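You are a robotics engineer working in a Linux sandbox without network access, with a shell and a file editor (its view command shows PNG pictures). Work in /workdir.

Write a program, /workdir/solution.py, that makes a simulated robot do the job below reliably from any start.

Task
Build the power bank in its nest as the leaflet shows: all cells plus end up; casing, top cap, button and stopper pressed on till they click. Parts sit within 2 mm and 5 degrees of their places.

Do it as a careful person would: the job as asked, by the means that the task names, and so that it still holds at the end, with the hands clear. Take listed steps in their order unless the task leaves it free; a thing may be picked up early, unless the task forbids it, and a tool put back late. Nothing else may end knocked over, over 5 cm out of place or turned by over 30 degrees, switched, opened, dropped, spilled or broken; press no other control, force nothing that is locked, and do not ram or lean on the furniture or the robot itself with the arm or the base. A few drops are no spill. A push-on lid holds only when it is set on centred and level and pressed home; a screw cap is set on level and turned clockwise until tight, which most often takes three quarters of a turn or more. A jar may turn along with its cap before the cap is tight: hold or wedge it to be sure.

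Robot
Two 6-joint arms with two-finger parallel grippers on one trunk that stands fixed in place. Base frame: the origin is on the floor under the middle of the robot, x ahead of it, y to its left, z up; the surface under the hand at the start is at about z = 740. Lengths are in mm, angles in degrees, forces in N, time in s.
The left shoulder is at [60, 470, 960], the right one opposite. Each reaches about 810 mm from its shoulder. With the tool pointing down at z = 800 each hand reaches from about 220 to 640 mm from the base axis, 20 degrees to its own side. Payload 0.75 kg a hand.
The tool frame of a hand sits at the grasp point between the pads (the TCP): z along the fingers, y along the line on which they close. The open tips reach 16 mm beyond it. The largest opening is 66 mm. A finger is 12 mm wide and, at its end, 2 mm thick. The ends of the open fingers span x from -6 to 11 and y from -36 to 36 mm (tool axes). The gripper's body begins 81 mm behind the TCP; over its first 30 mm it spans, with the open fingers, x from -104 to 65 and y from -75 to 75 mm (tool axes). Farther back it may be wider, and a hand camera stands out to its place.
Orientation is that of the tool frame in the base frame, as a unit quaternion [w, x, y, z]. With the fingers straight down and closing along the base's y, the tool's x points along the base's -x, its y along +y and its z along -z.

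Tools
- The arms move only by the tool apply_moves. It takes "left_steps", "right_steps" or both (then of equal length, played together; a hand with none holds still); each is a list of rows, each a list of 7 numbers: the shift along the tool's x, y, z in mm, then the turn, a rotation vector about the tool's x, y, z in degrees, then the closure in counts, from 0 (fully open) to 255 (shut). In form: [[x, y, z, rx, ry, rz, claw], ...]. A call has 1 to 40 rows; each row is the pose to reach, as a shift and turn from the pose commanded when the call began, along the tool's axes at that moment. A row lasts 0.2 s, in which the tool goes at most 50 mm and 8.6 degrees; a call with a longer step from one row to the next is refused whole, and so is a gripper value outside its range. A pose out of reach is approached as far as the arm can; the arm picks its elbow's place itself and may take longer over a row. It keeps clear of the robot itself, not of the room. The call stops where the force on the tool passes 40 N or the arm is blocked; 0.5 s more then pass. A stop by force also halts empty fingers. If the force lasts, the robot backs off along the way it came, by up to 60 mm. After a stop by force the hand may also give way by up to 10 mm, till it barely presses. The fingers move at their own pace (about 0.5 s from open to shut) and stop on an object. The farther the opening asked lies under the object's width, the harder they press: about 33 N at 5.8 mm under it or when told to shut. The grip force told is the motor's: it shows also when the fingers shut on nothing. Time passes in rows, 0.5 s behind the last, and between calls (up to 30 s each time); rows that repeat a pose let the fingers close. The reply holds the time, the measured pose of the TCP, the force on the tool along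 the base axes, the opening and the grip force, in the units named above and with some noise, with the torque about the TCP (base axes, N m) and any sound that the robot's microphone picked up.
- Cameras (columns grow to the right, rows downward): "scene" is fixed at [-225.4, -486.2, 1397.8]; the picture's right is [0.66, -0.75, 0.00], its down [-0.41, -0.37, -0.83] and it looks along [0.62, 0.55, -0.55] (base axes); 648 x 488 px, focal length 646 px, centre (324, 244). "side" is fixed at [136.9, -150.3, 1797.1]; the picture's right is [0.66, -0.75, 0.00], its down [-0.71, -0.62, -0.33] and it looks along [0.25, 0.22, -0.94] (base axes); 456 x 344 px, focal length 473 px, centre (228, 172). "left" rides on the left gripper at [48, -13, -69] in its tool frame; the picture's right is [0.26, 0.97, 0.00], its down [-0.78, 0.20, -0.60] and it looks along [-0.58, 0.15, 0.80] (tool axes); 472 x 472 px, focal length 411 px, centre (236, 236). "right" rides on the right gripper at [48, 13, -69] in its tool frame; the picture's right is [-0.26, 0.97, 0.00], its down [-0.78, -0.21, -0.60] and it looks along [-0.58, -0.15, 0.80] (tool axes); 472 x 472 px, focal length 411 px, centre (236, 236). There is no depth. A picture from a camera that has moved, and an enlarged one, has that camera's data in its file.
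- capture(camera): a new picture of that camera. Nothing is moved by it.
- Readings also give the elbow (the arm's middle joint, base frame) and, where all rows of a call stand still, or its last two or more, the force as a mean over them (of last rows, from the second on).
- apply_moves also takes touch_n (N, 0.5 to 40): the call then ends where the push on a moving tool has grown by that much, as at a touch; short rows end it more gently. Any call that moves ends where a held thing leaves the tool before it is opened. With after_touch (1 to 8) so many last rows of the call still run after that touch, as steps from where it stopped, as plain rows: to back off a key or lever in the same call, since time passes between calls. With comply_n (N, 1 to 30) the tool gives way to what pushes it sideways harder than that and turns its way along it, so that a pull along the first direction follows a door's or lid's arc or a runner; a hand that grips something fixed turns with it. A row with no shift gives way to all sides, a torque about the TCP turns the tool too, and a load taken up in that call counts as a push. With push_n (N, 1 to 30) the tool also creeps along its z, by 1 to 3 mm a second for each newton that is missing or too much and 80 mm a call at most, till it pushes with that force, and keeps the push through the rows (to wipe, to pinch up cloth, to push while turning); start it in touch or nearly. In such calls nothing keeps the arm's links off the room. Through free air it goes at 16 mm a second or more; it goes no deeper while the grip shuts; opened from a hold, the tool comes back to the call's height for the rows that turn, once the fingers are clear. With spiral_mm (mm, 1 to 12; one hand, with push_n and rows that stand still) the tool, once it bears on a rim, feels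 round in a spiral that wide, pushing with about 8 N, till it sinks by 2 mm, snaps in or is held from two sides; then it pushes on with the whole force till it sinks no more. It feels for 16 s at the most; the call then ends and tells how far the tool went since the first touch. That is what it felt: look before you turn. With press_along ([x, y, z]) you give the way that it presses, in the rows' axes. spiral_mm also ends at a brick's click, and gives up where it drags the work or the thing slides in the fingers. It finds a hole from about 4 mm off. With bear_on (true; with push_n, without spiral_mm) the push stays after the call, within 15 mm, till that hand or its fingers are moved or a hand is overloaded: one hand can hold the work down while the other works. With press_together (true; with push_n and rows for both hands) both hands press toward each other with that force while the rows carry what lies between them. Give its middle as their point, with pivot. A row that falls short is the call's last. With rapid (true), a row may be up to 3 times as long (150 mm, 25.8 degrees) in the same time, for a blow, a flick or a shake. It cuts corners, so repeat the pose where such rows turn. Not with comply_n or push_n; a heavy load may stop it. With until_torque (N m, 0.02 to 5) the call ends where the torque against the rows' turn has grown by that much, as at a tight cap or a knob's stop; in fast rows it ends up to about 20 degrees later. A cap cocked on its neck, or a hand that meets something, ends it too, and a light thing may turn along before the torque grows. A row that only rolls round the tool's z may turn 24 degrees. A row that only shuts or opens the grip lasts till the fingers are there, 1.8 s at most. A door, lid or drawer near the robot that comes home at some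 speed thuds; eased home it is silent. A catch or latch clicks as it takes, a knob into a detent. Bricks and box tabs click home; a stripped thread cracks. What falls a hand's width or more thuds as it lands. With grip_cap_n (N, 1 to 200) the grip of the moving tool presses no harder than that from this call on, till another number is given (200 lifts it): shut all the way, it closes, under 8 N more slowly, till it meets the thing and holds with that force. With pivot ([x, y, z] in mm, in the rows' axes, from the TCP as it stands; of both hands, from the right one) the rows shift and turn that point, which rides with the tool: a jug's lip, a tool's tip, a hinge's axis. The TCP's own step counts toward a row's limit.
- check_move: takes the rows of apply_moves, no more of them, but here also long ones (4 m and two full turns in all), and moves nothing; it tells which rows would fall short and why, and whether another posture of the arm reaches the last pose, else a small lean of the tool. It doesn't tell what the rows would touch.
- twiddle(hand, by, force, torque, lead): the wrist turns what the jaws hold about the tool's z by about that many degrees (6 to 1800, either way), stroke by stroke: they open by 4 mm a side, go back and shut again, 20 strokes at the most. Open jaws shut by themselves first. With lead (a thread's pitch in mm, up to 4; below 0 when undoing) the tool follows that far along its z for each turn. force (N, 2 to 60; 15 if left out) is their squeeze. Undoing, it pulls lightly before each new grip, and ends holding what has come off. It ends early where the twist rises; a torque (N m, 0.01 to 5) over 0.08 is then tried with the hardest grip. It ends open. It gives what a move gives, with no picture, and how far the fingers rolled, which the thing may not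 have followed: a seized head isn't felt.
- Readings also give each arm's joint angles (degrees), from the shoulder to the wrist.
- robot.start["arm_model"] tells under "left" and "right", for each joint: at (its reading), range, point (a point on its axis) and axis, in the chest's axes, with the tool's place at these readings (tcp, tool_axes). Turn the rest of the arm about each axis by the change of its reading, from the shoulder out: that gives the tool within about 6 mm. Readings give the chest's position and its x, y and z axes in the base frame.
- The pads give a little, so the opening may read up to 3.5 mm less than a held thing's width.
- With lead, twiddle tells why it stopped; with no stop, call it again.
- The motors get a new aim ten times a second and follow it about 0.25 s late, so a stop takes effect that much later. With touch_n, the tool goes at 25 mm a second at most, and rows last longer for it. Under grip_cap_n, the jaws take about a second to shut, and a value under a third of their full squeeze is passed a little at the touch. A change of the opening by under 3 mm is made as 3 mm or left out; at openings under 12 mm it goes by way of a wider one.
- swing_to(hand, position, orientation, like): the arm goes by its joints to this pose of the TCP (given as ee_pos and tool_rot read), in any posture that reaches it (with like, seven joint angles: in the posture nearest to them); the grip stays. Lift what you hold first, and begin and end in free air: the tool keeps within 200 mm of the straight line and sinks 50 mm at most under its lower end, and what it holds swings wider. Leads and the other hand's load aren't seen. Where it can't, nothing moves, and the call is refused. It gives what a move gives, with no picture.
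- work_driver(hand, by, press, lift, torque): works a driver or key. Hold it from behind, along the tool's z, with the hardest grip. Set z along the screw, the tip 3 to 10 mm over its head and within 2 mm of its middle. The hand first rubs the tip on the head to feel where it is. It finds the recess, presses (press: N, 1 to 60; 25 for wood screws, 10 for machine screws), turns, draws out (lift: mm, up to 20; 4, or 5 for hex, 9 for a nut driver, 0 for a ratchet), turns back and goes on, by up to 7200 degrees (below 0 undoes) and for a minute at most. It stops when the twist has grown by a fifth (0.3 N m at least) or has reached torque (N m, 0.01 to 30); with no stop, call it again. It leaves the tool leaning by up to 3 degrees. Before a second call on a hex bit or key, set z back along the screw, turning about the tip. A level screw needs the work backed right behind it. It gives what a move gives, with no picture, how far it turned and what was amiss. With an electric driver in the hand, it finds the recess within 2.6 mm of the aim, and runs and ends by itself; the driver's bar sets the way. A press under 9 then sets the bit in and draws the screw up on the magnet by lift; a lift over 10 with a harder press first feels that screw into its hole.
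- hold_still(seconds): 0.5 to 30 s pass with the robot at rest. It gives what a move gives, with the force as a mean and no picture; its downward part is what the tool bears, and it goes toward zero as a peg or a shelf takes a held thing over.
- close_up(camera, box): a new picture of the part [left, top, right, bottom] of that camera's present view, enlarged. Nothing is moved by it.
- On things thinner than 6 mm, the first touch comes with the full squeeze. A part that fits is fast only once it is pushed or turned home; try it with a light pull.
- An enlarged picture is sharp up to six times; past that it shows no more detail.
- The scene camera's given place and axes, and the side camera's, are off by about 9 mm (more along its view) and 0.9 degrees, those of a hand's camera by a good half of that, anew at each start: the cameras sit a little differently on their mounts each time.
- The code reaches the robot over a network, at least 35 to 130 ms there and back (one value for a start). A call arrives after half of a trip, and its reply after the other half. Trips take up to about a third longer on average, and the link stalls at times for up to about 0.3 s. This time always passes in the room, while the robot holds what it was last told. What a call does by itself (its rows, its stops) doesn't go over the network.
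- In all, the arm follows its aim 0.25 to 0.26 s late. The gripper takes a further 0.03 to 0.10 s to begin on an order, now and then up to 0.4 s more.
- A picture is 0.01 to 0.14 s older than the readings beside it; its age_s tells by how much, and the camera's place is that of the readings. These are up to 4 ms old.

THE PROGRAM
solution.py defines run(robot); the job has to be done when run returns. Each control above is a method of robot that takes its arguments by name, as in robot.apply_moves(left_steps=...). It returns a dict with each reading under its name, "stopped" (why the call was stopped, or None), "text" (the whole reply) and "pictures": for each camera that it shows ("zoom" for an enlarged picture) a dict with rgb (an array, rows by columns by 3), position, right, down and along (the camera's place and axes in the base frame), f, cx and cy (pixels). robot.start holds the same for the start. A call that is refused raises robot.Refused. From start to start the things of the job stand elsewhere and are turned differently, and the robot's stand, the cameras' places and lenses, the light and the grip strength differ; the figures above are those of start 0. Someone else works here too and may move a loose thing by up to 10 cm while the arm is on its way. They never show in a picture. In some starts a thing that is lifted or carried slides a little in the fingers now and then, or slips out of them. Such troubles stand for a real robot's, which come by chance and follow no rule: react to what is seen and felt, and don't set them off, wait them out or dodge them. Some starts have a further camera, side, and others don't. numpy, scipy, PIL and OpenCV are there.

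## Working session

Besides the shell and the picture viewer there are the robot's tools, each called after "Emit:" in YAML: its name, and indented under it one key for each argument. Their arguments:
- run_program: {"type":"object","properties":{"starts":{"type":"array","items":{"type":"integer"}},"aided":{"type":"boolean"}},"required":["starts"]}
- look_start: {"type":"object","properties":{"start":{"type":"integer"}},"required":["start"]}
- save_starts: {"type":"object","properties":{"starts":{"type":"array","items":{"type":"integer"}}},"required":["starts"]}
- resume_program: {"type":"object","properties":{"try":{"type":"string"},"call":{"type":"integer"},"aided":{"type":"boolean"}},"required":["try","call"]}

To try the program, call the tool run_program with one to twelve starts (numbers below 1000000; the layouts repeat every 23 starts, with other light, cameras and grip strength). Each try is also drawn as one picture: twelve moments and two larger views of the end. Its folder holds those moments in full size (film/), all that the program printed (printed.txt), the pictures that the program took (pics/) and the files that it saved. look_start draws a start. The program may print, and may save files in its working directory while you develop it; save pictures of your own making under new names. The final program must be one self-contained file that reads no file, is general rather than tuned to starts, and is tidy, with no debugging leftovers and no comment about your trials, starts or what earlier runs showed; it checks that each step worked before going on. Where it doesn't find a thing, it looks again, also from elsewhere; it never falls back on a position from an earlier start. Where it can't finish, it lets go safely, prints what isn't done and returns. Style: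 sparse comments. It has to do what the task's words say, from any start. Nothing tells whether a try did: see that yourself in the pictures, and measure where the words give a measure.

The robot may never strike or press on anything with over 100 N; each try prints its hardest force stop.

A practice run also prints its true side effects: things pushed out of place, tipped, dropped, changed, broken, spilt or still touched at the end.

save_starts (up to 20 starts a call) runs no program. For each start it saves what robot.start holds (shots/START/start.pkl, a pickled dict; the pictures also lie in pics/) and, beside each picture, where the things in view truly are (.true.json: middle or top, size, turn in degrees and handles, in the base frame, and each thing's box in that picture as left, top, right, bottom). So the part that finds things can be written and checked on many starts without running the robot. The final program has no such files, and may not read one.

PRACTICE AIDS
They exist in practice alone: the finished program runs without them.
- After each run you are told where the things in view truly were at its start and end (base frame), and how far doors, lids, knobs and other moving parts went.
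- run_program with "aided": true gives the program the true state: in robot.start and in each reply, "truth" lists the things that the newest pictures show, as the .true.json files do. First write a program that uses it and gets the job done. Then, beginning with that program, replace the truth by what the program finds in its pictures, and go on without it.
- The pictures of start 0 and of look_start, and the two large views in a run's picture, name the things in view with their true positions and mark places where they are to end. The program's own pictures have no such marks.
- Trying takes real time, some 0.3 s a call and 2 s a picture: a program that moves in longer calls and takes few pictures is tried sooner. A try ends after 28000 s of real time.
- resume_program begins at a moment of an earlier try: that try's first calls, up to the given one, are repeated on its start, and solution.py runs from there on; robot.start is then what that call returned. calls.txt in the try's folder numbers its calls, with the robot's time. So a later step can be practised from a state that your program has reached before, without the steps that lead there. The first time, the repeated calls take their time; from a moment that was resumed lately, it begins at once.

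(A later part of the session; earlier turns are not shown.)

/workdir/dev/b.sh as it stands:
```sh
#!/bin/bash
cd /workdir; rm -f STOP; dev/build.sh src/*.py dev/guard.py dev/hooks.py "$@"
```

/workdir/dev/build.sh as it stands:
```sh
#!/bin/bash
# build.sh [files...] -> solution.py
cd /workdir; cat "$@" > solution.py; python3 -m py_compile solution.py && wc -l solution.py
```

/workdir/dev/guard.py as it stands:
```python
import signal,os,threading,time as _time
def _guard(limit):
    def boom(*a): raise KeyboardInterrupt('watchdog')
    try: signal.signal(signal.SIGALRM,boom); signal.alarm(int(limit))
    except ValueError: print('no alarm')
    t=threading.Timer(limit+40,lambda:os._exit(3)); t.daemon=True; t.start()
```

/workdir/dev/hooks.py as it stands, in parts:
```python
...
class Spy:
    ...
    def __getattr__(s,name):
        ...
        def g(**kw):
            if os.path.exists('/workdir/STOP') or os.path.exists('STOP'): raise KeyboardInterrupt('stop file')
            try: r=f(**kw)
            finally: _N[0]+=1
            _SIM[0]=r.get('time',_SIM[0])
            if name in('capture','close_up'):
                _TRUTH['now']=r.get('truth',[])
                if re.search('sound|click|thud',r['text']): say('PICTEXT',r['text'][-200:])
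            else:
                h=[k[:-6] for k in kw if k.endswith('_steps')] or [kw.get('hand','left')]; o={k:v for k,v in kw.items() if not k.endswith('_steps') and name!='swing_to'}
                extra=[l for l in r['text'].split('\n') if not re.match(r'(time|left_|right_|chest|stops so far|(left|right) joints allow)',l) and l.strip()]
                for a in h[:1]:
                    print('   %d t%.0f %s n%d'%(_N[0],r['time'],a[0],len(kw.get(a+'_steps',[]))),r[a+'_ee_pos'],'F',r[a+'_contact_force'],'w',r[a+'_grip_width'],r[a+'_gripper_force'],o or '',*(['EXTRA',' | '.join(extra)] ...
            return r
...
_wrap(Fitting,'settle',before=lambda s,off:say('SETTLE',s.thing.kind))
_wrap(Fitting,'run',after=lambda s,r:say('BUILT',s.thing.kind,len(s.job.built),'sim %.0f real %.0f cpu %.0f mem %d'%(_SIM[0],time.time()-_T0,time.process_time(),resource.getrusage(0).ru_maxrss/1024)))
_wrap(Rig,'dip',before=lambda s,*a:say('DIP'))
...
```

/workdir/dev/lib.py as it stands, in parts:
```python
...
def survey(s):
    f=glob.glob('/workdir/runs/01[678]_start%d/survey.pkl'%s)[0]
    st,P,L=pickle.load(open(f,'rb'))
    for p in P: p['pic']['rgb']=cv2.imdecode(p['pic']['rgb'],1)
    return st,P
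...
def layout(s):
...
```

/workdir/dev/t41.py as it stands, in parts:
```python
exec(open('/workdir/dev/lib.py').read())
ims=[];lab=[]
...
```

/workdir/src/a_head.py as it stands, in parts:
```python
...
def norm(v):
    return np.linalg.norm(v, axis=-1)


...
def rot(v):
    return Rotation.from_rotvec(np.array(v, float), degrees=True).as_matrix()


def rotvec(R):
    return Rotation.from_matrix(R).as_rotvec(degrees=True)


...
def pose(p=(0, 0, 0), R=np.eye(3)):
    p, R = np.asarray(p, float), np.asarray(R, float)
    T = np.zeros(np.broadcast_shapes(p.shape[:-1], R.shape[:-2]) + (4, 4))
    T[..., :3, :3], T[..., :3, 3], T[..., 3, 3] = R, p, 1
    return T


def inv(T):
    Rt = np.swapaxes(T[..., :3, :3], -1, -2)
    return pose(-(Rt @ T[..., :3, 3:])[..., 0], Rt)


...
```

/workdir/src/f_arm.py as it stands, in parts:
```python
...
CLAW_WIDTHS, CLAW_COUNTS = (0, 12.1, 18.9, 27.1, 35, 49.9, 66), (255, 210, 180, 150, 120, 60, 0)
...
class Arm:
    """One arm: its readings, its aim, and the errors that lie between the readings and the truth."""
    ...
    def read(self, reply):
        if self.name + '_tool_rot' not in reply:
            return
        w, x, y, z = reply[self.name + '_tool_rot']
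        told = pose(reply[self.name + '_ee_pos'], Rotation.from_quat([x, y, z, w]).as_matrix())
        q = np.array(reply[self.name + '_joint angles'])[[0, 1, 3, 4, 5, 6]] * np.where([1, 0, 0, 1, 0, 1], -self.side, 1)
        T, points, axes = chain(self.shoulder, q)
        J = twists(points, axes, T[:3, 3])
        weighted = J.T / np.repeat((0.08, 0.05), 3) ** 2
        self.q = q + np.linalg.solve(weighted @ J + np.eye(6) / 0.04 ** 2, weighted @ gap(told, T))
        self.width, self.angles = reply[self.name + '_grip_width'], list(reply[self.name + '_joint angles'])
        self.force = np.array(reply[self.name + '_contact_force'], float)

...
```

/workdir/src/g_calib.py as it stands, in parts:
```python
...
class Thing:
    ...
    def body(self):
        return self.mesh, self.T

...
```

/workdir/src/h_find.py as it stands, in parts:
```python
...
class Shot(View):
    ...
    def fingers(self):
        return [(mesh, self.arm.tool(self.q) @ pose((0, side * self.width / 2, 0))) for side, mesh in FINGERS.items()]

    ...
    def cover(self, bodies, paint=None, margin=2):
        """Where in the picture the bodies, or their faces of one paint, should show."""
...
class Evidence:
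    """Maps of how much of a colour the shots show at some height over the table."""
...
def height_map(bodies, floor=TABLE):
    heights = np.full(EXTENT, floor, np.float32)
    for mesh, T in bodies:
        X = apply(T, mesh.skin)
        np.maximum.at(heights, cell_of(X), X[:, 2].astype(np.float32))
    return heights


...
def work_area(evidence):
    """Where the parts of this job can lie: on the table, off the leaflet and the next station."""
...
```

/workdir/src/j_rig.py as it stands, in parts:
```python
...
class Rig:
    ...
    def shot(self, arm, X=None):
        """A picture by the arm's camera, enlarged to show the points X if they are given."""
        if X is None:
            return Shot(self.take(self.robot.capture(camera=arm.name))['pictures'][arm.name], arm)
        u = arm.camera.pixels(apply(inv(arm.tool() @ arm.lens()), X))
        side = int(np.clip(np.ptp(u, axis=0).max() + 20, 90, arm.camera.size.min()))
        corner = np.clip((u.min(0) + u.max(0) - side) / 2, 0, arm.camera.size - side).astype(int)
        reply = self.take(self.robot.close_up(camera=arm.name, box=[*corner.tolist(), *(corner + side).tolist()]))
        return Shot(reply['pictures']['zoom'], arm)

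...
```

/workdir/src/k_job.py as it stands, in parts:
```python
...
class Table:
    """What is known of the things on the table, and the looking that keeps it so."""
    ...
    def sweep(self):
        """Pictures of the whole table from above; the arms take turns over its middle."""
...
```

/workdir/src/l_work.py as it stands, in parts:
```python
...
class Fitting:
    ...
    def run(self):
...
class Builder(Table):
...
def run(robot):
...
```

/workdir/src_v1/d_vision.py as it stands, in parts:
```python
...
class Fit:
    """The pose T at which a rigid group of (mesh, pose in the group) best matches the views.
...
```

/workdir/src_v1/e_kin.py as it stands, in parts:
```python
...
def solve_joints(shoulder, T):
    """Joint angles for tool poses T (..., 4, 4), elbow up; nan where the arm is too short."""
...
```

```bash
cd /workdir; cat > dev/sim.py <<'E'
# control-flow / planning test with ideal kinematics and no vision
exec(open('/workdir/dev/lib.py').read())
import traceback
s=int(sys.argv[1]); A,S,T,nest,F,L=layout(s); st=survey(s)[0]
ev=Evidence(S,nest); ev.furniture=[nest]+[f for f in F if f.kind not in('riser','nest')]; AREA=work_area(ev)
class R:
    class Refused(Exception): pass
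    def __init__(s):
        s.start=st; s.r=dict(st,text=''); s.T={}; s.n=0; s.t=0; s.p=0
        for h in('left','right'):
            q=s.r[h+'_tool_rot']; s.T[h]=pose(s.r[h+'_ee_pos'],Rotation.from_quat(q[1:]+q[:1]).as_matrix())
    def put(s,h,T):
        s.T[h]=T; q=Rotation.from_matrix(T[:3,:3]).as_quat(); s.r[h+'_ee_pos']=list(T[:3,3]); s.r[h+'_tool_rot']=[q[3],*q[:3]]
        j=solve_joints(np.array([60,470 if h=='left' else -470,960.]),T); assert np.isfinite(j).all()
        s.r[h+'_joint angles']=list(np.insert(j*([-1,1,1,-1,1,-1] if h=='left' else 1),2,0))
    def swing_to(s,hand,position,orientation,like): s.put(hand,pose(position,Rotation.from_quat(np.roll(orientation,-1)).as_matrix())); return s.r
    def apply_moves(s,left_steps=None,right_steps=None,**kw):
        s.n+=1; s.r=dict(s.r,stopped=None); s.t+=.5+.2*len(left_steps or right_steps)
        for h,rows in(('left',left_steps),('right',right_steps)):
            if rows is None: continue
            rows=np.array(rows); assert 1<=len(rows)<=40 and np.isfinite(rows).all()
            Ts=np.r_[[np.eye(4)],pose(rows[:,:3],rot(rows[:,3:6]))]; D=inv(Ts[:-1])@Ts[1:]
            assert norm(D[:,:3,3]).max()<=50 and norm(rotvec(D[:,:3,:3])).max()<=8.6
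            s.put(h,s.T[h]@Ts[-1]); s.r[h+'_grip_width']=np.interp(rows[-1,6],CLAW_COUNTS[::-1],CLAW_WIDTHS[::-1]) or W[0]
        return s.r
    def capture(s,camera): s.p+=1; return s.r
    def close_up(s,camera,box): s.p+=1; return dict(s.r,pictures={'zoom':s.r['pictures'][camera]})
W=[0]
Arm.lead=lambda s,q,w:q+0; Arm.learn=lambda s,w:0
def fi(s,views,group,guess,cov,*a,**k): s.T,s.score,s.points=guess,.7,300
Fit.__init__=fi; plus_sign=lambda *a:1; label_ink=lambda *a:1
def bear(s,arm,T,p,f): s.clicks+=f>=15
Rig.bear=bear
def sv(j):
    if j.nest: raise KeyboardInterrupt('resurvey')
    sh=j.sweep(); j.windows={x.arm:1-x.cover(x.fingers(),margin=4) for x in sh[:2]}; j.nest,j.area,j.loose=nest,AREA,L; j.furniture=[nest]+[f for f in F if f.kind!='nest']; j.fixed=height_map([t.body() for t in j.furniture])
Table.survey=sv
_e=Table.examine_small
def es(j,t): T=t.T; _e(j,t); t.T=T
Table.examine_small=es; outline_match=lambda *a:1
_p=Builder.pick; out=[]
def pk(j,l):
    W[0]=l.grasp.width; out.append('%s%s%s(%.0f)'%(l.thing.kind[:3]+l.thing.kind[-1],l.arm.name[0].upper(),'' if l.last else '*',l.cost)); _p(j,l)
Builder.pick=pk
_a=Builder.advance
def adv(j):
    try: _a(j)
    except Exception as e:
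        out.append('!'+repr(e)+str([f.name for f in traceback.extract_tb(e.__traceback__)][-4:]))
        if not isinstance(e,Trouble): traceback.print_exc(); raise KeyboardInterrupt
        if sum(o[0]=='!' for o in out)>3: raise KeyboardInterrupt
        raise
Builder.advance=adv
r=R(); t=time.process_time()
try: run(r)
except KeyboardInterrupt as e: out.append('ABORT')
print(s,' '.join(out),'| calls',r.n,'sim %.0f'%r.t,'pics',r.p,'cpu %.0f'%(time.process_time()-t))
E
OMP_NUM_THREADS=1 timeout 400 python3 dev/sim.py 22 2>&1 | tail -20; cat dev/all.sh
```

```text
Traceback (most recent call last):
  File "/workdir/dev/sim.py", line 47, in adv
    try: _a(j)
         ~~^^^
  File "/workdir/src/l_work.py", line 573, in advance
    self.deliver(self.leg)
    ~~~~~~~~~~~~^^^^^^^^^^
  File "/workdir/src/l_work.py", line 558, in deliver
    Fitting(self, self.steps_left()[0], leg).run()
    ~~~~~~~~~~~~~~~~~~~~~~~~~~~~~~~~~~~~~~~~~~~~^^
  File "/workdir/src/l_work.py", line 247, in run
    self.check()
    ~~~~~~~~~~^^
  File "/workdir/src/l_work.py", line 229, in check
    off = self.seen()
  File "/workdir/src/l_work.py", line 199, in seen
    for askew in [pose(high * EZ), *(pose(high / 2 * EZ, R) for R in tilts * (length > 45))]:
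                                                                     ~~~~~~^~~~~~~~~~~~~~~
TypeError: can't multiply sequence by non-int of type 'numpy.bool'
22 botpL(3) !TypeError("can't multiply sequence by non-int of type 'numpy.bool'")['deliver', 'run', 'check', 'seen'] ABORT | calls 32 sim 65 pics 27 cpu 2
#!/bin/bash
cd /workdir; export OMP_NUM_THREADS=1 OPENBLAS_NUM_THREADS=1
(timeout 560 python3 $1 0 1 2 3 4 5 6 7 8 9 10 11 > tmp/a.txt 2>&1 & timeout 560 python3 $1 12 13 14 15 16 17 18 19 20 21 22 > tmp/b.txt 2>&1; wait); cat tmp/a.txt tmp/b.txt
```

```bash
cd /workdir; sed -i 's/for R in tilts \* (length > 45))/for R in tilts if length > 45)/' src/l_work.py; export OMP_NUM_THREADS=1; (timeout 400 python3 dev/sim.py 22 > tmp/a.txt 2>&1 & timeout 400 python3 dev/sim.py 1 > tmp/b.txt 2>&1; wait); tail -20 tmp/a.txt tmp/b.txt
```

```text
tail: option used in invalid context -- 2
```

```bash
cd /workdir; cat tmp/a.txt tmp/b.txt | tail -40
```

```text
22 botpL(3) greeL(3) blarL(3) cellL(3) cellL(3) cellR(5) cellR*(6) cellL(3) cellR*(6) cellL(3) orarL(4) redeR(5) boadR*(10) boadR(6) casgL*(7) casgL(3) toppR(6) butnR(5) storL(3) | calls 400 sim 740 pics 179 cpu 17
1 storL*(7) botpL(3) greeL(3) blarL(3) cellL(3) cellR(4) cellR(4) cellR(3) cellR(3) orarL(3) redeR(5) boadR*(9) boadL(4) casgL*(5) casgL(3) toppR(5) butnL(3) storL(3) | calls 432 sim 719 pics 177 cpu 15
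```

```bash
cd /workdir; dev/b.sh; export OMP_NUM_THREADS=1; nohup sh -c 'for s in 0 2 3 4 5 6 7 8 9 10 11 12 13 14 15 16 17 18 19 20 21; do timeout 300 python3 dev/sim.py $s; done' > tmp/simall.txt 2>&1 &
```

```text
2545 solution.py
```

Emit:
run_program:
  starts: [13,22]
  aided: true

```text
start 13: the program ran to its end; ended at 1330 s after 1064 calls; force stops 0; side effects: none; picture: runs/029_start13/film.png
truly, at the start (base frame, mm): bottom cap middle [337.0, 148.0, 750.0], turned 111.0 degrees; green contact plate middle [393.0, 234.0, 754.0], turned -90.0 degrees; black cell holder middle [496.0, 219.0, 752.0], turned -46.0 degrees; round cell middle [572.0, -10.0, 772.0], turned -106.0 degrees; round cell middle [422.0, -156.0, 778.0], turned -12.0 degrees; round cell middle [572.0, -245.0, 778.0], turned -90.0 degrees; round cell middle [650.0, -275.0, 772.0], turned 21.0 degrees; round cell middle [530.0, -323.0, 778.0], turned 89.0 degrees; orange cell holder middle [344.0, -23.0, 748.0], turned 161.0 degrees; red contact plate middle [508.0, -245.0, 754.0], turned -90.0 degrees; control board middle [452.0, -245.0, 758.0], turned -90.0 degrees; outer casing middle [576.0, 234.0, 787.0], turned -90.0 degrees; top cap middle [596.0, -414.0, 745.0], turned 46.0 degrees; dust stopper middle [404.0, -344.0, 752.0], turned 179.0 degrees; cell mat middle [450.0, -245.0, 750.0], turned -90.0 degrees; narrow parts mat middle [454.0, 234.0, 746.0], turned -90.0 degrees
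truly, at the end (base frame, mm): bottom cap middle [490.0, -25.0, 755.0], turned -90.0 degrees; green contact plate middle [490.0, -25.0, 755.0], turned 90.0 degrees; black cell holder middle [490.0, -25.0, 761.0], turned -90.0 degrees; round cell middle [490.0, -66.0, 789.0], turned -81.0 degrees; round cell middle [490.0, 15.0, 789.0], turned -146.0 degrees; round cell middle [490.0, -46.0, 789.0], turned -60.0 degrees; round cell middle [490.0, -5.0, 789.0], turned 39.0 degrees; orange cell holder middle [490.0, -26.0, 819.0], turned -90.0 degrees; red contact plate middle [490.0, -26.0, 823.0], turned -90.0 degrees; control board middle [490.0, -26.0, 829.0], turned -90.0 degrees; outer casing middle [490.0, -25.0, 795.0], turned 90.0 degrees; top cap middle [490.0, -25.0, 836.0], turned 90.0 degrees; power button middle [490.0, 7.0, 843.0], turned 172.0 degrees; dust stopper middle [490.0, -53.0, 843.0], turned 89.0 degrees; flat battery pack middle [365.0, -560.0, 756.0], turned -90.0 degrees; main board middle [365.0, -650.0, 755.0], turned -90.0 degrees
Not done: the casing did not click
Not done: the top cap did not click
Not done: the button did not click
Not done: the stopper did not click

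start 22: the program ran to its end; ended at 1397 s after 1056 calls; force stops 0; side effects: none; picture: runs/029_start22/film.png
truly, at the start (base frame, mm): bottom cap middle [419.0, 186.0, 745.0], turned 46.0 degrees; green contact plate middle [387.0, 331.0, 754.0], turned -94.0 degrees; black cell holder middle [312.0, 185.0, 746.0], turned 84.0 degrees; round cell middle [504.0, 2.0, 778.0], turned -27.0 degrees; round cell middle [345.0, -52.0, 778.0], turned -70.0 degrees; round cell middle [572.0, -145.0, 778.0], turned -90.0 degrees; round cell middle [685.0, -176.0, 772.0], turned -38.0 degrees; round cell middle [364.0, -237.0, 778.0], turned 158.0 degrees; orange cell holder middle [567.0, 195.0, 751.0], turned 73.0 degrees; red contact plate middle [508.0, -145.0, 754.0], turned -90.0 degrees; control board middle [452.0, -145.0, 758.0], turned -90.0 degrees; outer casing middle [389.0, 87.0, 754.0], turned 24.0 degrees; top cap middle [398.0, -328.0, 745.0], turned -5.0 degrees; power button middle [466.0, -10.0, 746.0], turned -51.0 degrees; dust stopper middle [280.0, -85.0, 746.0], turned -45.0 degrees; cell mat middle [450.0, -145.0, 750.0], turned -90.0 degrees
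truly, at the end (base frame, mm): bottom cap middle [490.0, 75.0, 755.0], turned -90.0 degrees; green contact plate middle [490.0, 74.0, 755.0], turned 90.0 degrees; black cell holder middle [490.0, 75.0, 761.0], turned -91.0 degrees; round cell middle [490.0, 54.0, 789.0], turned -57.0 degrees; round cell middle [490.0, 34.0, 789.0], turned -48.0 degrees; round cell middle [491.0, 95.0, 789.0], turned 163.0 degrees; round cell middle [491.0, 115.0, 789.0], turned -171.0 degrees; round cell middle [491.0, 74.0, 789.0], turned 163.0 degrees; orange cell holder middle [491.0, 75.0, 819.0], turned 89.0 degrees; red contact plate middle [491.0, 75.0, 823.0], turned -91.0 degrees; control board middle [491.0, 75.0, 829.0], turned 89.0 degrees; outer casing middle [346.0, 140.0, 781.0], turned 120.0 degrees; top cap middle [398.0, -328.0, 745.0], turned -5.0 degrees; power button middle [466.0, -10.0, 746.0], turned -51.0 degrees; dust stopper middle [280.0, -85.0, 746.0], turned -45.0 degrees; cell mat middle [450.0, -145.0, 750.0], turned -90.0 degrees
aborted too many troubles
```

```bash
cd /workdir; cat tmp/simall.txt | cut -c1-330; grep -h "EXTRA\|PICTEXT" runs/029_start13/log.txt | cut -c1-250 | head; grep -h "BUILT\|TROUBLE\|SETTLE\|EXAM\|END" runs/029_start13/log.txt | cut -c1-200
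```

```text
0 botpL(3) greeL(3) blarL(3) cellL(3) cellL(3) cellR(4) cellR(4) cellR*(7) cellL(3) orarL(3) redeR(3) boadR(3) casgL*(6) casgL(3) toppR*(5) toppL(3) butnL(3) storR(3) | calls 406 sim 708 pics 176 cpu 27
2 botpL(3) greeL(3) blarL(3) cellR(3) cellL(3) cellR(4) cellR(5) cellR*(6) cellL(3) orarL(3) redeR(4) boadR*(9) boadR(5) casgL*(11) casgL*(6) casgL(3) toppL(3) butnR(3) storL(10) | calls 426 sim 756 pics 179 cpu 18
3 botpL(3) greeL(3) blarL(3) cellL(3) cellR(4) cellR(5) cellR*(5) cellL(3) cellR*(5) cellL(3) orarL(4) redeR(4) boadR*(8) boadL(4) casgL*(6) casgL(3) toppL(3) butnR(3) storR(3) | calls 427 sim 774 pics 179 cpu 23
4 butnL*(7) botpL(3) greeL(3) blarL(3) cellL(3) cellL(3) cellL(3) cellR*(6) cellL(3) cellR*(7) cellL(3) orarL(3) redeR(5) boadR*(8) boadL(4) casgL*(10) casgL(3) toppR(5) butnL(3) storR(4) | calls 423 sim 798 pics 186 cpu 26
5 storL*(7) botpL(3) greeL(3) blarL(3) cellR(3) cellL(4) cellR(5) cellR*(5) cellL(3) cellR*(5) cellL(3) orarL(3) redeR(5) boadR*(8) boadL(4) casgL*(6) casgL(3) toppL(3) butnR*(9) butnL(3) storL(3) | calls 466 sim 866 pics 191 cpu 23
6 botpL(5) greeL(4) blarL(5) cellR(3) cellL(3) cellL(3) cellR*(5) cellL(3) cellR*(7) cellL(3) orarL(4) redeR(5) boadR*(9) boadL(5) casgL*(6) casgL(3) toppR*(8) toppL(3) butnR(4) storL(4) | calls 468 sim 814 pics 183 cpu 32
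7 botpL(3) greeL(3) blarL(3) cellL(3) cellL(3) cellL(4) cellR*(5) cellL(3) cellR*(7) cellL(3) orarL(3) redeR(5) boadL(4) casgL*(13) casgL(3) toppR*(6) toppL(3) butnL(3) storR(7) | calls 415 sim 744 pics 180 cpu 36
8 cellR*(9) cellR*(5) storR*(14) botpL(4) greeL(3) blarL(4) cellR(3) cellR(3) cellR(3) cellR*(6) cellR(3) !Lost('the cell is not where it was')['adv', 'advance', 'choose', 'lose'] ABORT | calls 225 sim 415 pics 100 cpu 34
9 botpL(4) greeL(3) blarR(3) cellR(3) cellR(3) cellR(3) cellR(3) cellR(3) orarL(4) redeR(3) boadR(3) casgL*(17) casgL*(7) casgR(3) toppR(3) butnR(3) storR(3) | calls 378 sim 703 pics 171 cpu 11
10 botpL(3) greeL(3) blarL(3) cellR(3) cellL(4) cellR*(5) cellL(3) cellR*(5) cellL(3) cellR*(5) cellL(3) orarL(3) redeR(5) boadR*(8) boadL(4) casgL*(11) casgL*(6) casgL(3) toppL(3) butnL(3) storL(7) | calls 451 sim 813 pics 187 cpu 32
11 butnL*(7) botpL(3) greeL(3) blarL(3) cellL(3) cellL(3) cellR(5) !Trouble('no way for the arm')['run', 'approach', 'travel', 'course'] !Trouble('no way for the arm')['run', 'approach', 'travel', 'course'] cellL(3) cellR*(5) cellL(3) cellR*(5) cellL(3) orarL(3) redeR(4) boadR*(9) boadR(5) casgL*(9) casgL(3) toppL(3) butnL(3) st
12 botpL(3) greeL(3) blarL(3) cellL(3) cellL(3) cellL(3) cellR*(5) cellL(3) cellR*(5) cellL(3) orarL(4) redeR*(8) redeL(4) boadR*(8) boadL(4) casgL*(6) casgL(3) toppR*(6) toppL(3) butnL(3) storL(3) | calls 458 sim 821 pics 187 cpu 49
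13 botpL(4) greeL(3) blarL(5) cellR(3) cellR(3) cellR(3) cellR(3) cellL(4) orarR(3) redeR(3) boadR(3) casgL*(5) casgR(3) toppR(3) butnR(3) storR(3) | calls 365 sim 624 pics 167 cpu 15
14 storL*(11) botpR(3) greeL(4) blarL(4) cellR(3) cellR(3) cellR(3) cellR*(7) cellL(4) cellR*(7) cellL(4) orarL(3) redeR(3) boadR(3) casgL*(6) casgR(3) toppR(3) butnR(3) storL(3) | calls 418 sim 734 pics 183 cpu 31
15 storL*(11) cellL*(5) botpL(4) greeL(3) blarL(3) cellL(3) cellL(3) cellL(3) cellR*(5) cellL(3) cellR*(5) cellL(3) orarL(3) redeR*(10) redeL(4) boadL(4) casgL*(8) casgL(3) toppL(3) butnR*(7) butnL(3) storL(4) | calls 470 sim 851 pics 196 cpu 57
16 butnR*(7) botpL(4) greeL(4) blarL(4) cellR(3) cellR(3) cellL(3) cellL(3) cellR(4) orarL(4) redeR(3) boadR(3) casgL*(7) casgL(3) toppR(3) butnR(3) storR(3) | calls 398 sim 704 pics 173 cpu 13
17 botpL(3) greeL(3) blarL(3) cellL(3) cellL(4) cellR*(5) cellL(3) cellR*(5) cellL(3) cellR*(6) cellL(3) orarL(3) redeR(8) boadL*(10) boadL(4) casgL*(6) casgL(3) toppL(3) butnL*(10) butnL(3) storR*(10) storL(3) | calls 479 sim 870 pics 195 cpu 43
18 butnR*(7) botpL(4) greeL(3) blarL(5) cellR(3) cellR(3) cellL(3) cellR(3) cellR(4) orarR(4) redeR(3) boadR(3) casgL*(6) casgR(3) toppR(5) butnR(3) storR(3) | calls 382 sim 670 pics 173 cpu 11
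19 botpL(3) greeL(3) blarL(3) cellL(3) cellL(3) cellL(3) cellR*(5) cellL(3) cellR*(5) cellL(3) orarL(4) redeR*(8) redeL(4) boadR*(8) boadL(4) casgL*(6) casgL(3) toppR*(6) toppL(3) butnL(3) storL(4) | calls 480 sim 890 pics 187 cpu 39
20 orarR*(6) cellR*(5) botpL*(7) botpR(4) greeL*(9) greeR(5) !Lost('the black holder is not where it was')['adv', 'advance', 'choose', 'lose'] ABORT | calls 116 sim 224 pics 56 cpu 21
21 botpL(3) greeL(3) blarL(3) cellL(3) cellL(3) cellL(3) cellR*(5) cellL(3) cellR*(5) cellL(3) orarL(3) redeR(5) boadL(4) casgL*(12) casgL*(6) casgL(3) toppR(4) butnL(3) storL(10) | calls 403 sim 760 pics 179 cpu 26
   358 t554 r n11 [533.5, -72.3, 849.7] F [1.2, 0.6, 1.0] w 0.0 15.8  EXTRA stopped in row 9 (right hand): the held thing left the tool; the commanded pose is now the measured one
   757 t959 r n4 [488.8, -32.5, 832.1] F [7.0, 7.0, 23.1] w 28.2 32.4  EXTRA heard: snap
   869 t1067 r n4 [488.2, -28.5, 851.4] F [6.3, 5.4, 24.5] w 27.9 32.9  EXTRA heard: snap
   954 t1186 l n4 [489.5, 17.3, 867.1] F [0.6, -2.0, 15.8] w 0.0 25.8  EXTRA heard: snap
   1016 t1266 r n4 [488.5, -53.4, 856.6] F [-0.6, -0.5, 13.3] w 8.7 33.2  EXTRA heard: snap
[47] EXAMINED stopper [ 399.  -345.2  751.4] yaw -1.4 tilt 0.0 TRUE [404, -344, 752] yaw 179 tilt 0
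[51] EXAMINED button [ 346.4 -162.6  751.6] yaw 2.7 tilt 0.0 TRUE [350, -162, 752] yaw -20 tilt 0
[53] EXAMINED casing [575.8 231.9 785.7] yaw -90.1 tilt 0.7 TRUE [576, 234, 787] yaw -90 tilt 0
[82] BUILT bottom cap 1 sim 160 real 204 cpu 23 mem 424
[124] SETTLE green plate
[136] BUILT green plate 2 sim 243 real 305 cpu 27 mem 459
[176] BUILT black holder 3 sim 289 real 373 cpu 29 mem 459
[206] BUILT cell 4 sim 336 real 430 cpu 31 mem 459
[237] BUILT cell 5 sim 384 real 493 cpu 33 mem 459
[264] BUILT cell 6 sim 422 real 548 cpu 35 mem 459
[289] BUILT cell 7 sim 454 real 598 cpu 36 mem 459
[316] BUILT cell 8 sim 489 real 648 cpu 37 mem 459
[348] BUILT orange holder 9 sim 540 real 719 cpu 39 mem 459
[358] TROUBLE Trouble('the arm was stopped: stopped in row 9 (right hand): the held thing left the tool; the commanded pose is now the measured one') in ['approach', 'travel', 'follow', 'send']
[359] TROUBLE Lost('the red plate has slipped out') in ['deliver']
[394] TROUBLE Lost('the red plate has slipped out') in ['deliver']
[419] EXAMINED casing [569.6 231.3 787.8] yaw -89.9 tilt 11.7 TRUE [576, 234, 787] yaw -90 tilt 0
[454] BUILT red plate 10 sim 667 real 903 cpu 55 mem 523
[488] BUILT board 11 sim 706 real 975 cpu 57 mem 523
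[765] BUILT casing 12 sim 967 real 1913 cpu 74 mem 523
[919] BUILT top cap 13 sim 1131 real 2225 cpu 79 mem 523
[988] BUILT button 14 sim 1228 real 2387 cpu 80 mem 523
[1063] BUILT stopper 15 sim 1327 real 2563 cpu 82 mem 523
[1064] END 15 sim 1330 real 2567
```

```bash
cd /workdir; grep -h "BUILT\|TROUBLE\|SETTLE\|EXAM\|END\|PICK\|ABAN" runs/029_start22/log.txt | cut -c1-200 | tail -42
```

```text
[149] BUILT black holder 3 sim 264 real 336 cpu 28 mem 423
[149] PICK cell left cost 2.6 last at [-1.3  0.  44.8] z [-0.38  0.   -0.92] 32.0 32.0
[181] BUILT cell 4 sim 311 real 395 cpu 30 mem 446
[181] PICK cell left cost 3.4 last at [ 1.3  0.  52.8] z [ 0.38  0.   -0.92] 32.0 32.0
[214] BUILT cell 5 sim 356 real 448 cpu 31 mem 446
[214] PICK cell right cost 5.5 ASIDE [316. 160. 740.] at [-2.1  0.  45.2] z [-0.61  0.   -0.79] 32.0 32.0
[232] PICK cell left cost 2.5 last at [-0.9  0.  44.6] z [-0.26  0.   -0.97] 32.0 32.0
[261] BUILT cell 6 sim 441 real 564 cpu 40 mem 630
[261] PICK cell right cost 5.7 ASIDE [316. 160. 740.] at [-2.1  0.  45.2] z [-0.61  0.   -0.79] 32.0 32.0
[279] PICK cell left cost 2.5 last at [-0.5  0.  44.5] z [-0.13  0.   -0.99] 32.0 32.0
[308] BUILT cell 7 sim 520 real 668 cpu 46 mem 661
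[308] PICK cell right cost 6.0 ASIDE [316. 160. 740.] at [-2.1  0.  45.2] z [-0.61  0.   -0.79] 32.0 32.0
[325] PICK cell left cost 2.5 last at [-0.5  0.  44.5] z [-0.13  0.   -0.99] 32.0 32.0
[352] BUILT cell 8 sim 597 real 761 cpu 49 mem 661
[352] PICK orange holder left cost 3.6 last at [0.  0.  2.9] z [-0.09  0.   -1.  ] 35.7 35.7
[383] BUILT orange holder 9 sim 633 real 819 cpu 51 mem 661
[383] PICK red plate right cost 4.6 last at [12.  0.  1.] z [-0.71  0.   -0.71] 32.0 32.0
[413] BUILT red plate 10 sim 671 real 883 cpu 53 mem 661
[413] PICK board right cost 9.6 ASIDE [ 532. -320.  740.] at [0.  0.  1.3] z [-0.17  0.   -0.98] 32.3 32.3
[422] TROUBLE Lost('the board has slipped out') in ['deliver']
[445] PICK board right cost 9.6 ASIDE [ 532. -320.  740.] at [0.  0.  1.3] z [-0.17  0.   -0.98] 32.3 32.3
[462] PICK board right cost 5.9 last at [-12.    0.    3.6] z [ 0.64 -0.   -0.77] 32.3 32.3
[470] ABANDON
[502] EXAMINED button [468.5  -7.5 745.8] yaw 3.5 tilt 0.0 TRUE [466, -10, 746] yaw -51 tilt 0
[502] PICK board right cost 6.6 last at [-12.    0.    3.6] z [ 0.64 -0.   -0.77] 32.3 32.3
[544] BUILT board 11 sim 849 real 1141 cpu 76 mem 993
[544] PICK casing right cost 6.4 ASIDE [348. 144. 740.] at [54.5  7.  77.8] z [ 0.    0.69 -0.72] 15.1 15.1
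[563] PICK casing left cost 2.6 last at [ 0.   0.  65.3] z [-0.26  0.   -0.97] 42.4 42.4
[804] TROUBLE Lost('the bottom cap is not in its place') in ['run', 'enter', 'look', 'sight_stack']
[837] TROUBLE Lost('no casing is in sight') in ['choose']
[861] TROUBLE Lost('no casing is in sight') in ['choose']
[884] TROUBLE Lost('no casing is in sight') in ['choose']
[912] EXAMINED button [468.6  -7.5 745.7] yaw 1.5 tilt 0.0 TRUE [466, -10, 746] yaw -51 tilt 0
[912] TROUBLE Lost('no casing is in sight') in ['choose']
[935] TROUBLE Lost('no casing is in sight') in ['choose']
[959] TROUBLE Lost('no casing is in sight') in ['choose']
[982] TROUBLE Lost('no casing is in sight') in ['choose']
[1010] EXAMINED button [468.7  -7.2 745.5] yaw -3.4 tilt 0.0 TRUE [466, -10, 746] yaw -51 tilt 0
[1010] TROUBLE Lost('no casing is in sight') in ['choose']
[1033] TROUBLE Lost('no casing is in sight') in ['choose']
[1056] TROUBLE Lost('no casing is in sight') in ['choose']
[1056] END 11 sim 1396 real 2314
```

```bash
cd /workdir; ls; wc -l src/*.py dev/*.py; cat dev/b.sh; cat dev/build.sh
```

```text
__pycache__
dev
pics
runs
shots
solution.py
src
src_v1
start0
tmp
   105 src/a_head.py
    94 src/b_mesh.py
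   143 src/c_parts.py
   210 src/d_vision.py
    38 src/e_kin.py
   111 src/f_arm.py
    79 src/g_calib.py
   330 src/h_find.py
   245 src/i_plan.py
   172 src/j_rig.py
   293 src/k_job.py
   616 src/l_work.py
    67 dev/base0.py
    80 dev/bundle.py
    25 dev/dry.py
     8 dev/fits.py
     6 dev/guard.py
   103 dev/hooks.py
    13 dev/lay.py
     8 dev/lay2.py
    96 dev/lib.py
    80 dev/models.py
    13 dev/mont.py
    21 dev/rect.py
    13 dev/show.py
    57 dev/sim.py
    13 dev/t1.py
     7 dev/t10.py
     9 dev/t11.py
     4 dev/t12.py
    13 dev/t13.py
    28 dev/t14.py
     8 dev/t15.py
    12 dev/t16.py
     4 dev/t17.py
     8 dev/t18.py
    13 dev/t19.py
    18 dev/t2.py
    26 dev/t20.py
    23 dev/t21.py
    12 dev/t22.py
    12 dev/t23.py
    19 dev/t24.py
    12 dev/t25.py
    11 dev/t26.py
    29 dev/t27.py
    11 dev/t28.py
     4 dev/t29.py
     6 dev/t3.py
    15 dev/t30.py
    21 dev/t31.py
    24 dev/t32.py
    10 dev/t33.py
     8 dev/t34.py
     6 dev/t35.py
    13 dev/t36.py
    16 dev/t37.py
    19 dev/t38.py
    11 dev/t39.py
     9 dev/t4.py
    17 dev/t40.py
    15 dev/t41.py
     8 dev/t5.py
    18 dev/t6.py
    34 dev/t7.py
     8 dev/t8.py
    16 dev/t8b.py
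    11 dev/t8c.py
     7 dev/t9.py
    68 dev/x10.py
    45 dev/x11.py
    10 dev/x12.py
    17 dev/x13.py
    17 dev/x14.py
    21 dev/x15.py
    44 dev/x5.py
    31 dev/x6.py
    35 dev/x7.py
    31 dev/x8.py
    30 dev/x9.py
    16 dev/xlib.py
  3979 total
#!/bin/bash
cd /workdir; rm -f STOP; dev/build.sh src/*.py dev/guard.py dev/hooks.py "$@"
#!/bin/bash
# build.sh [files...] -> solution.py
cd /workdir; cat "$@" > solution.py; python3 -m py_compile solution.py && wc -l solution.py
```

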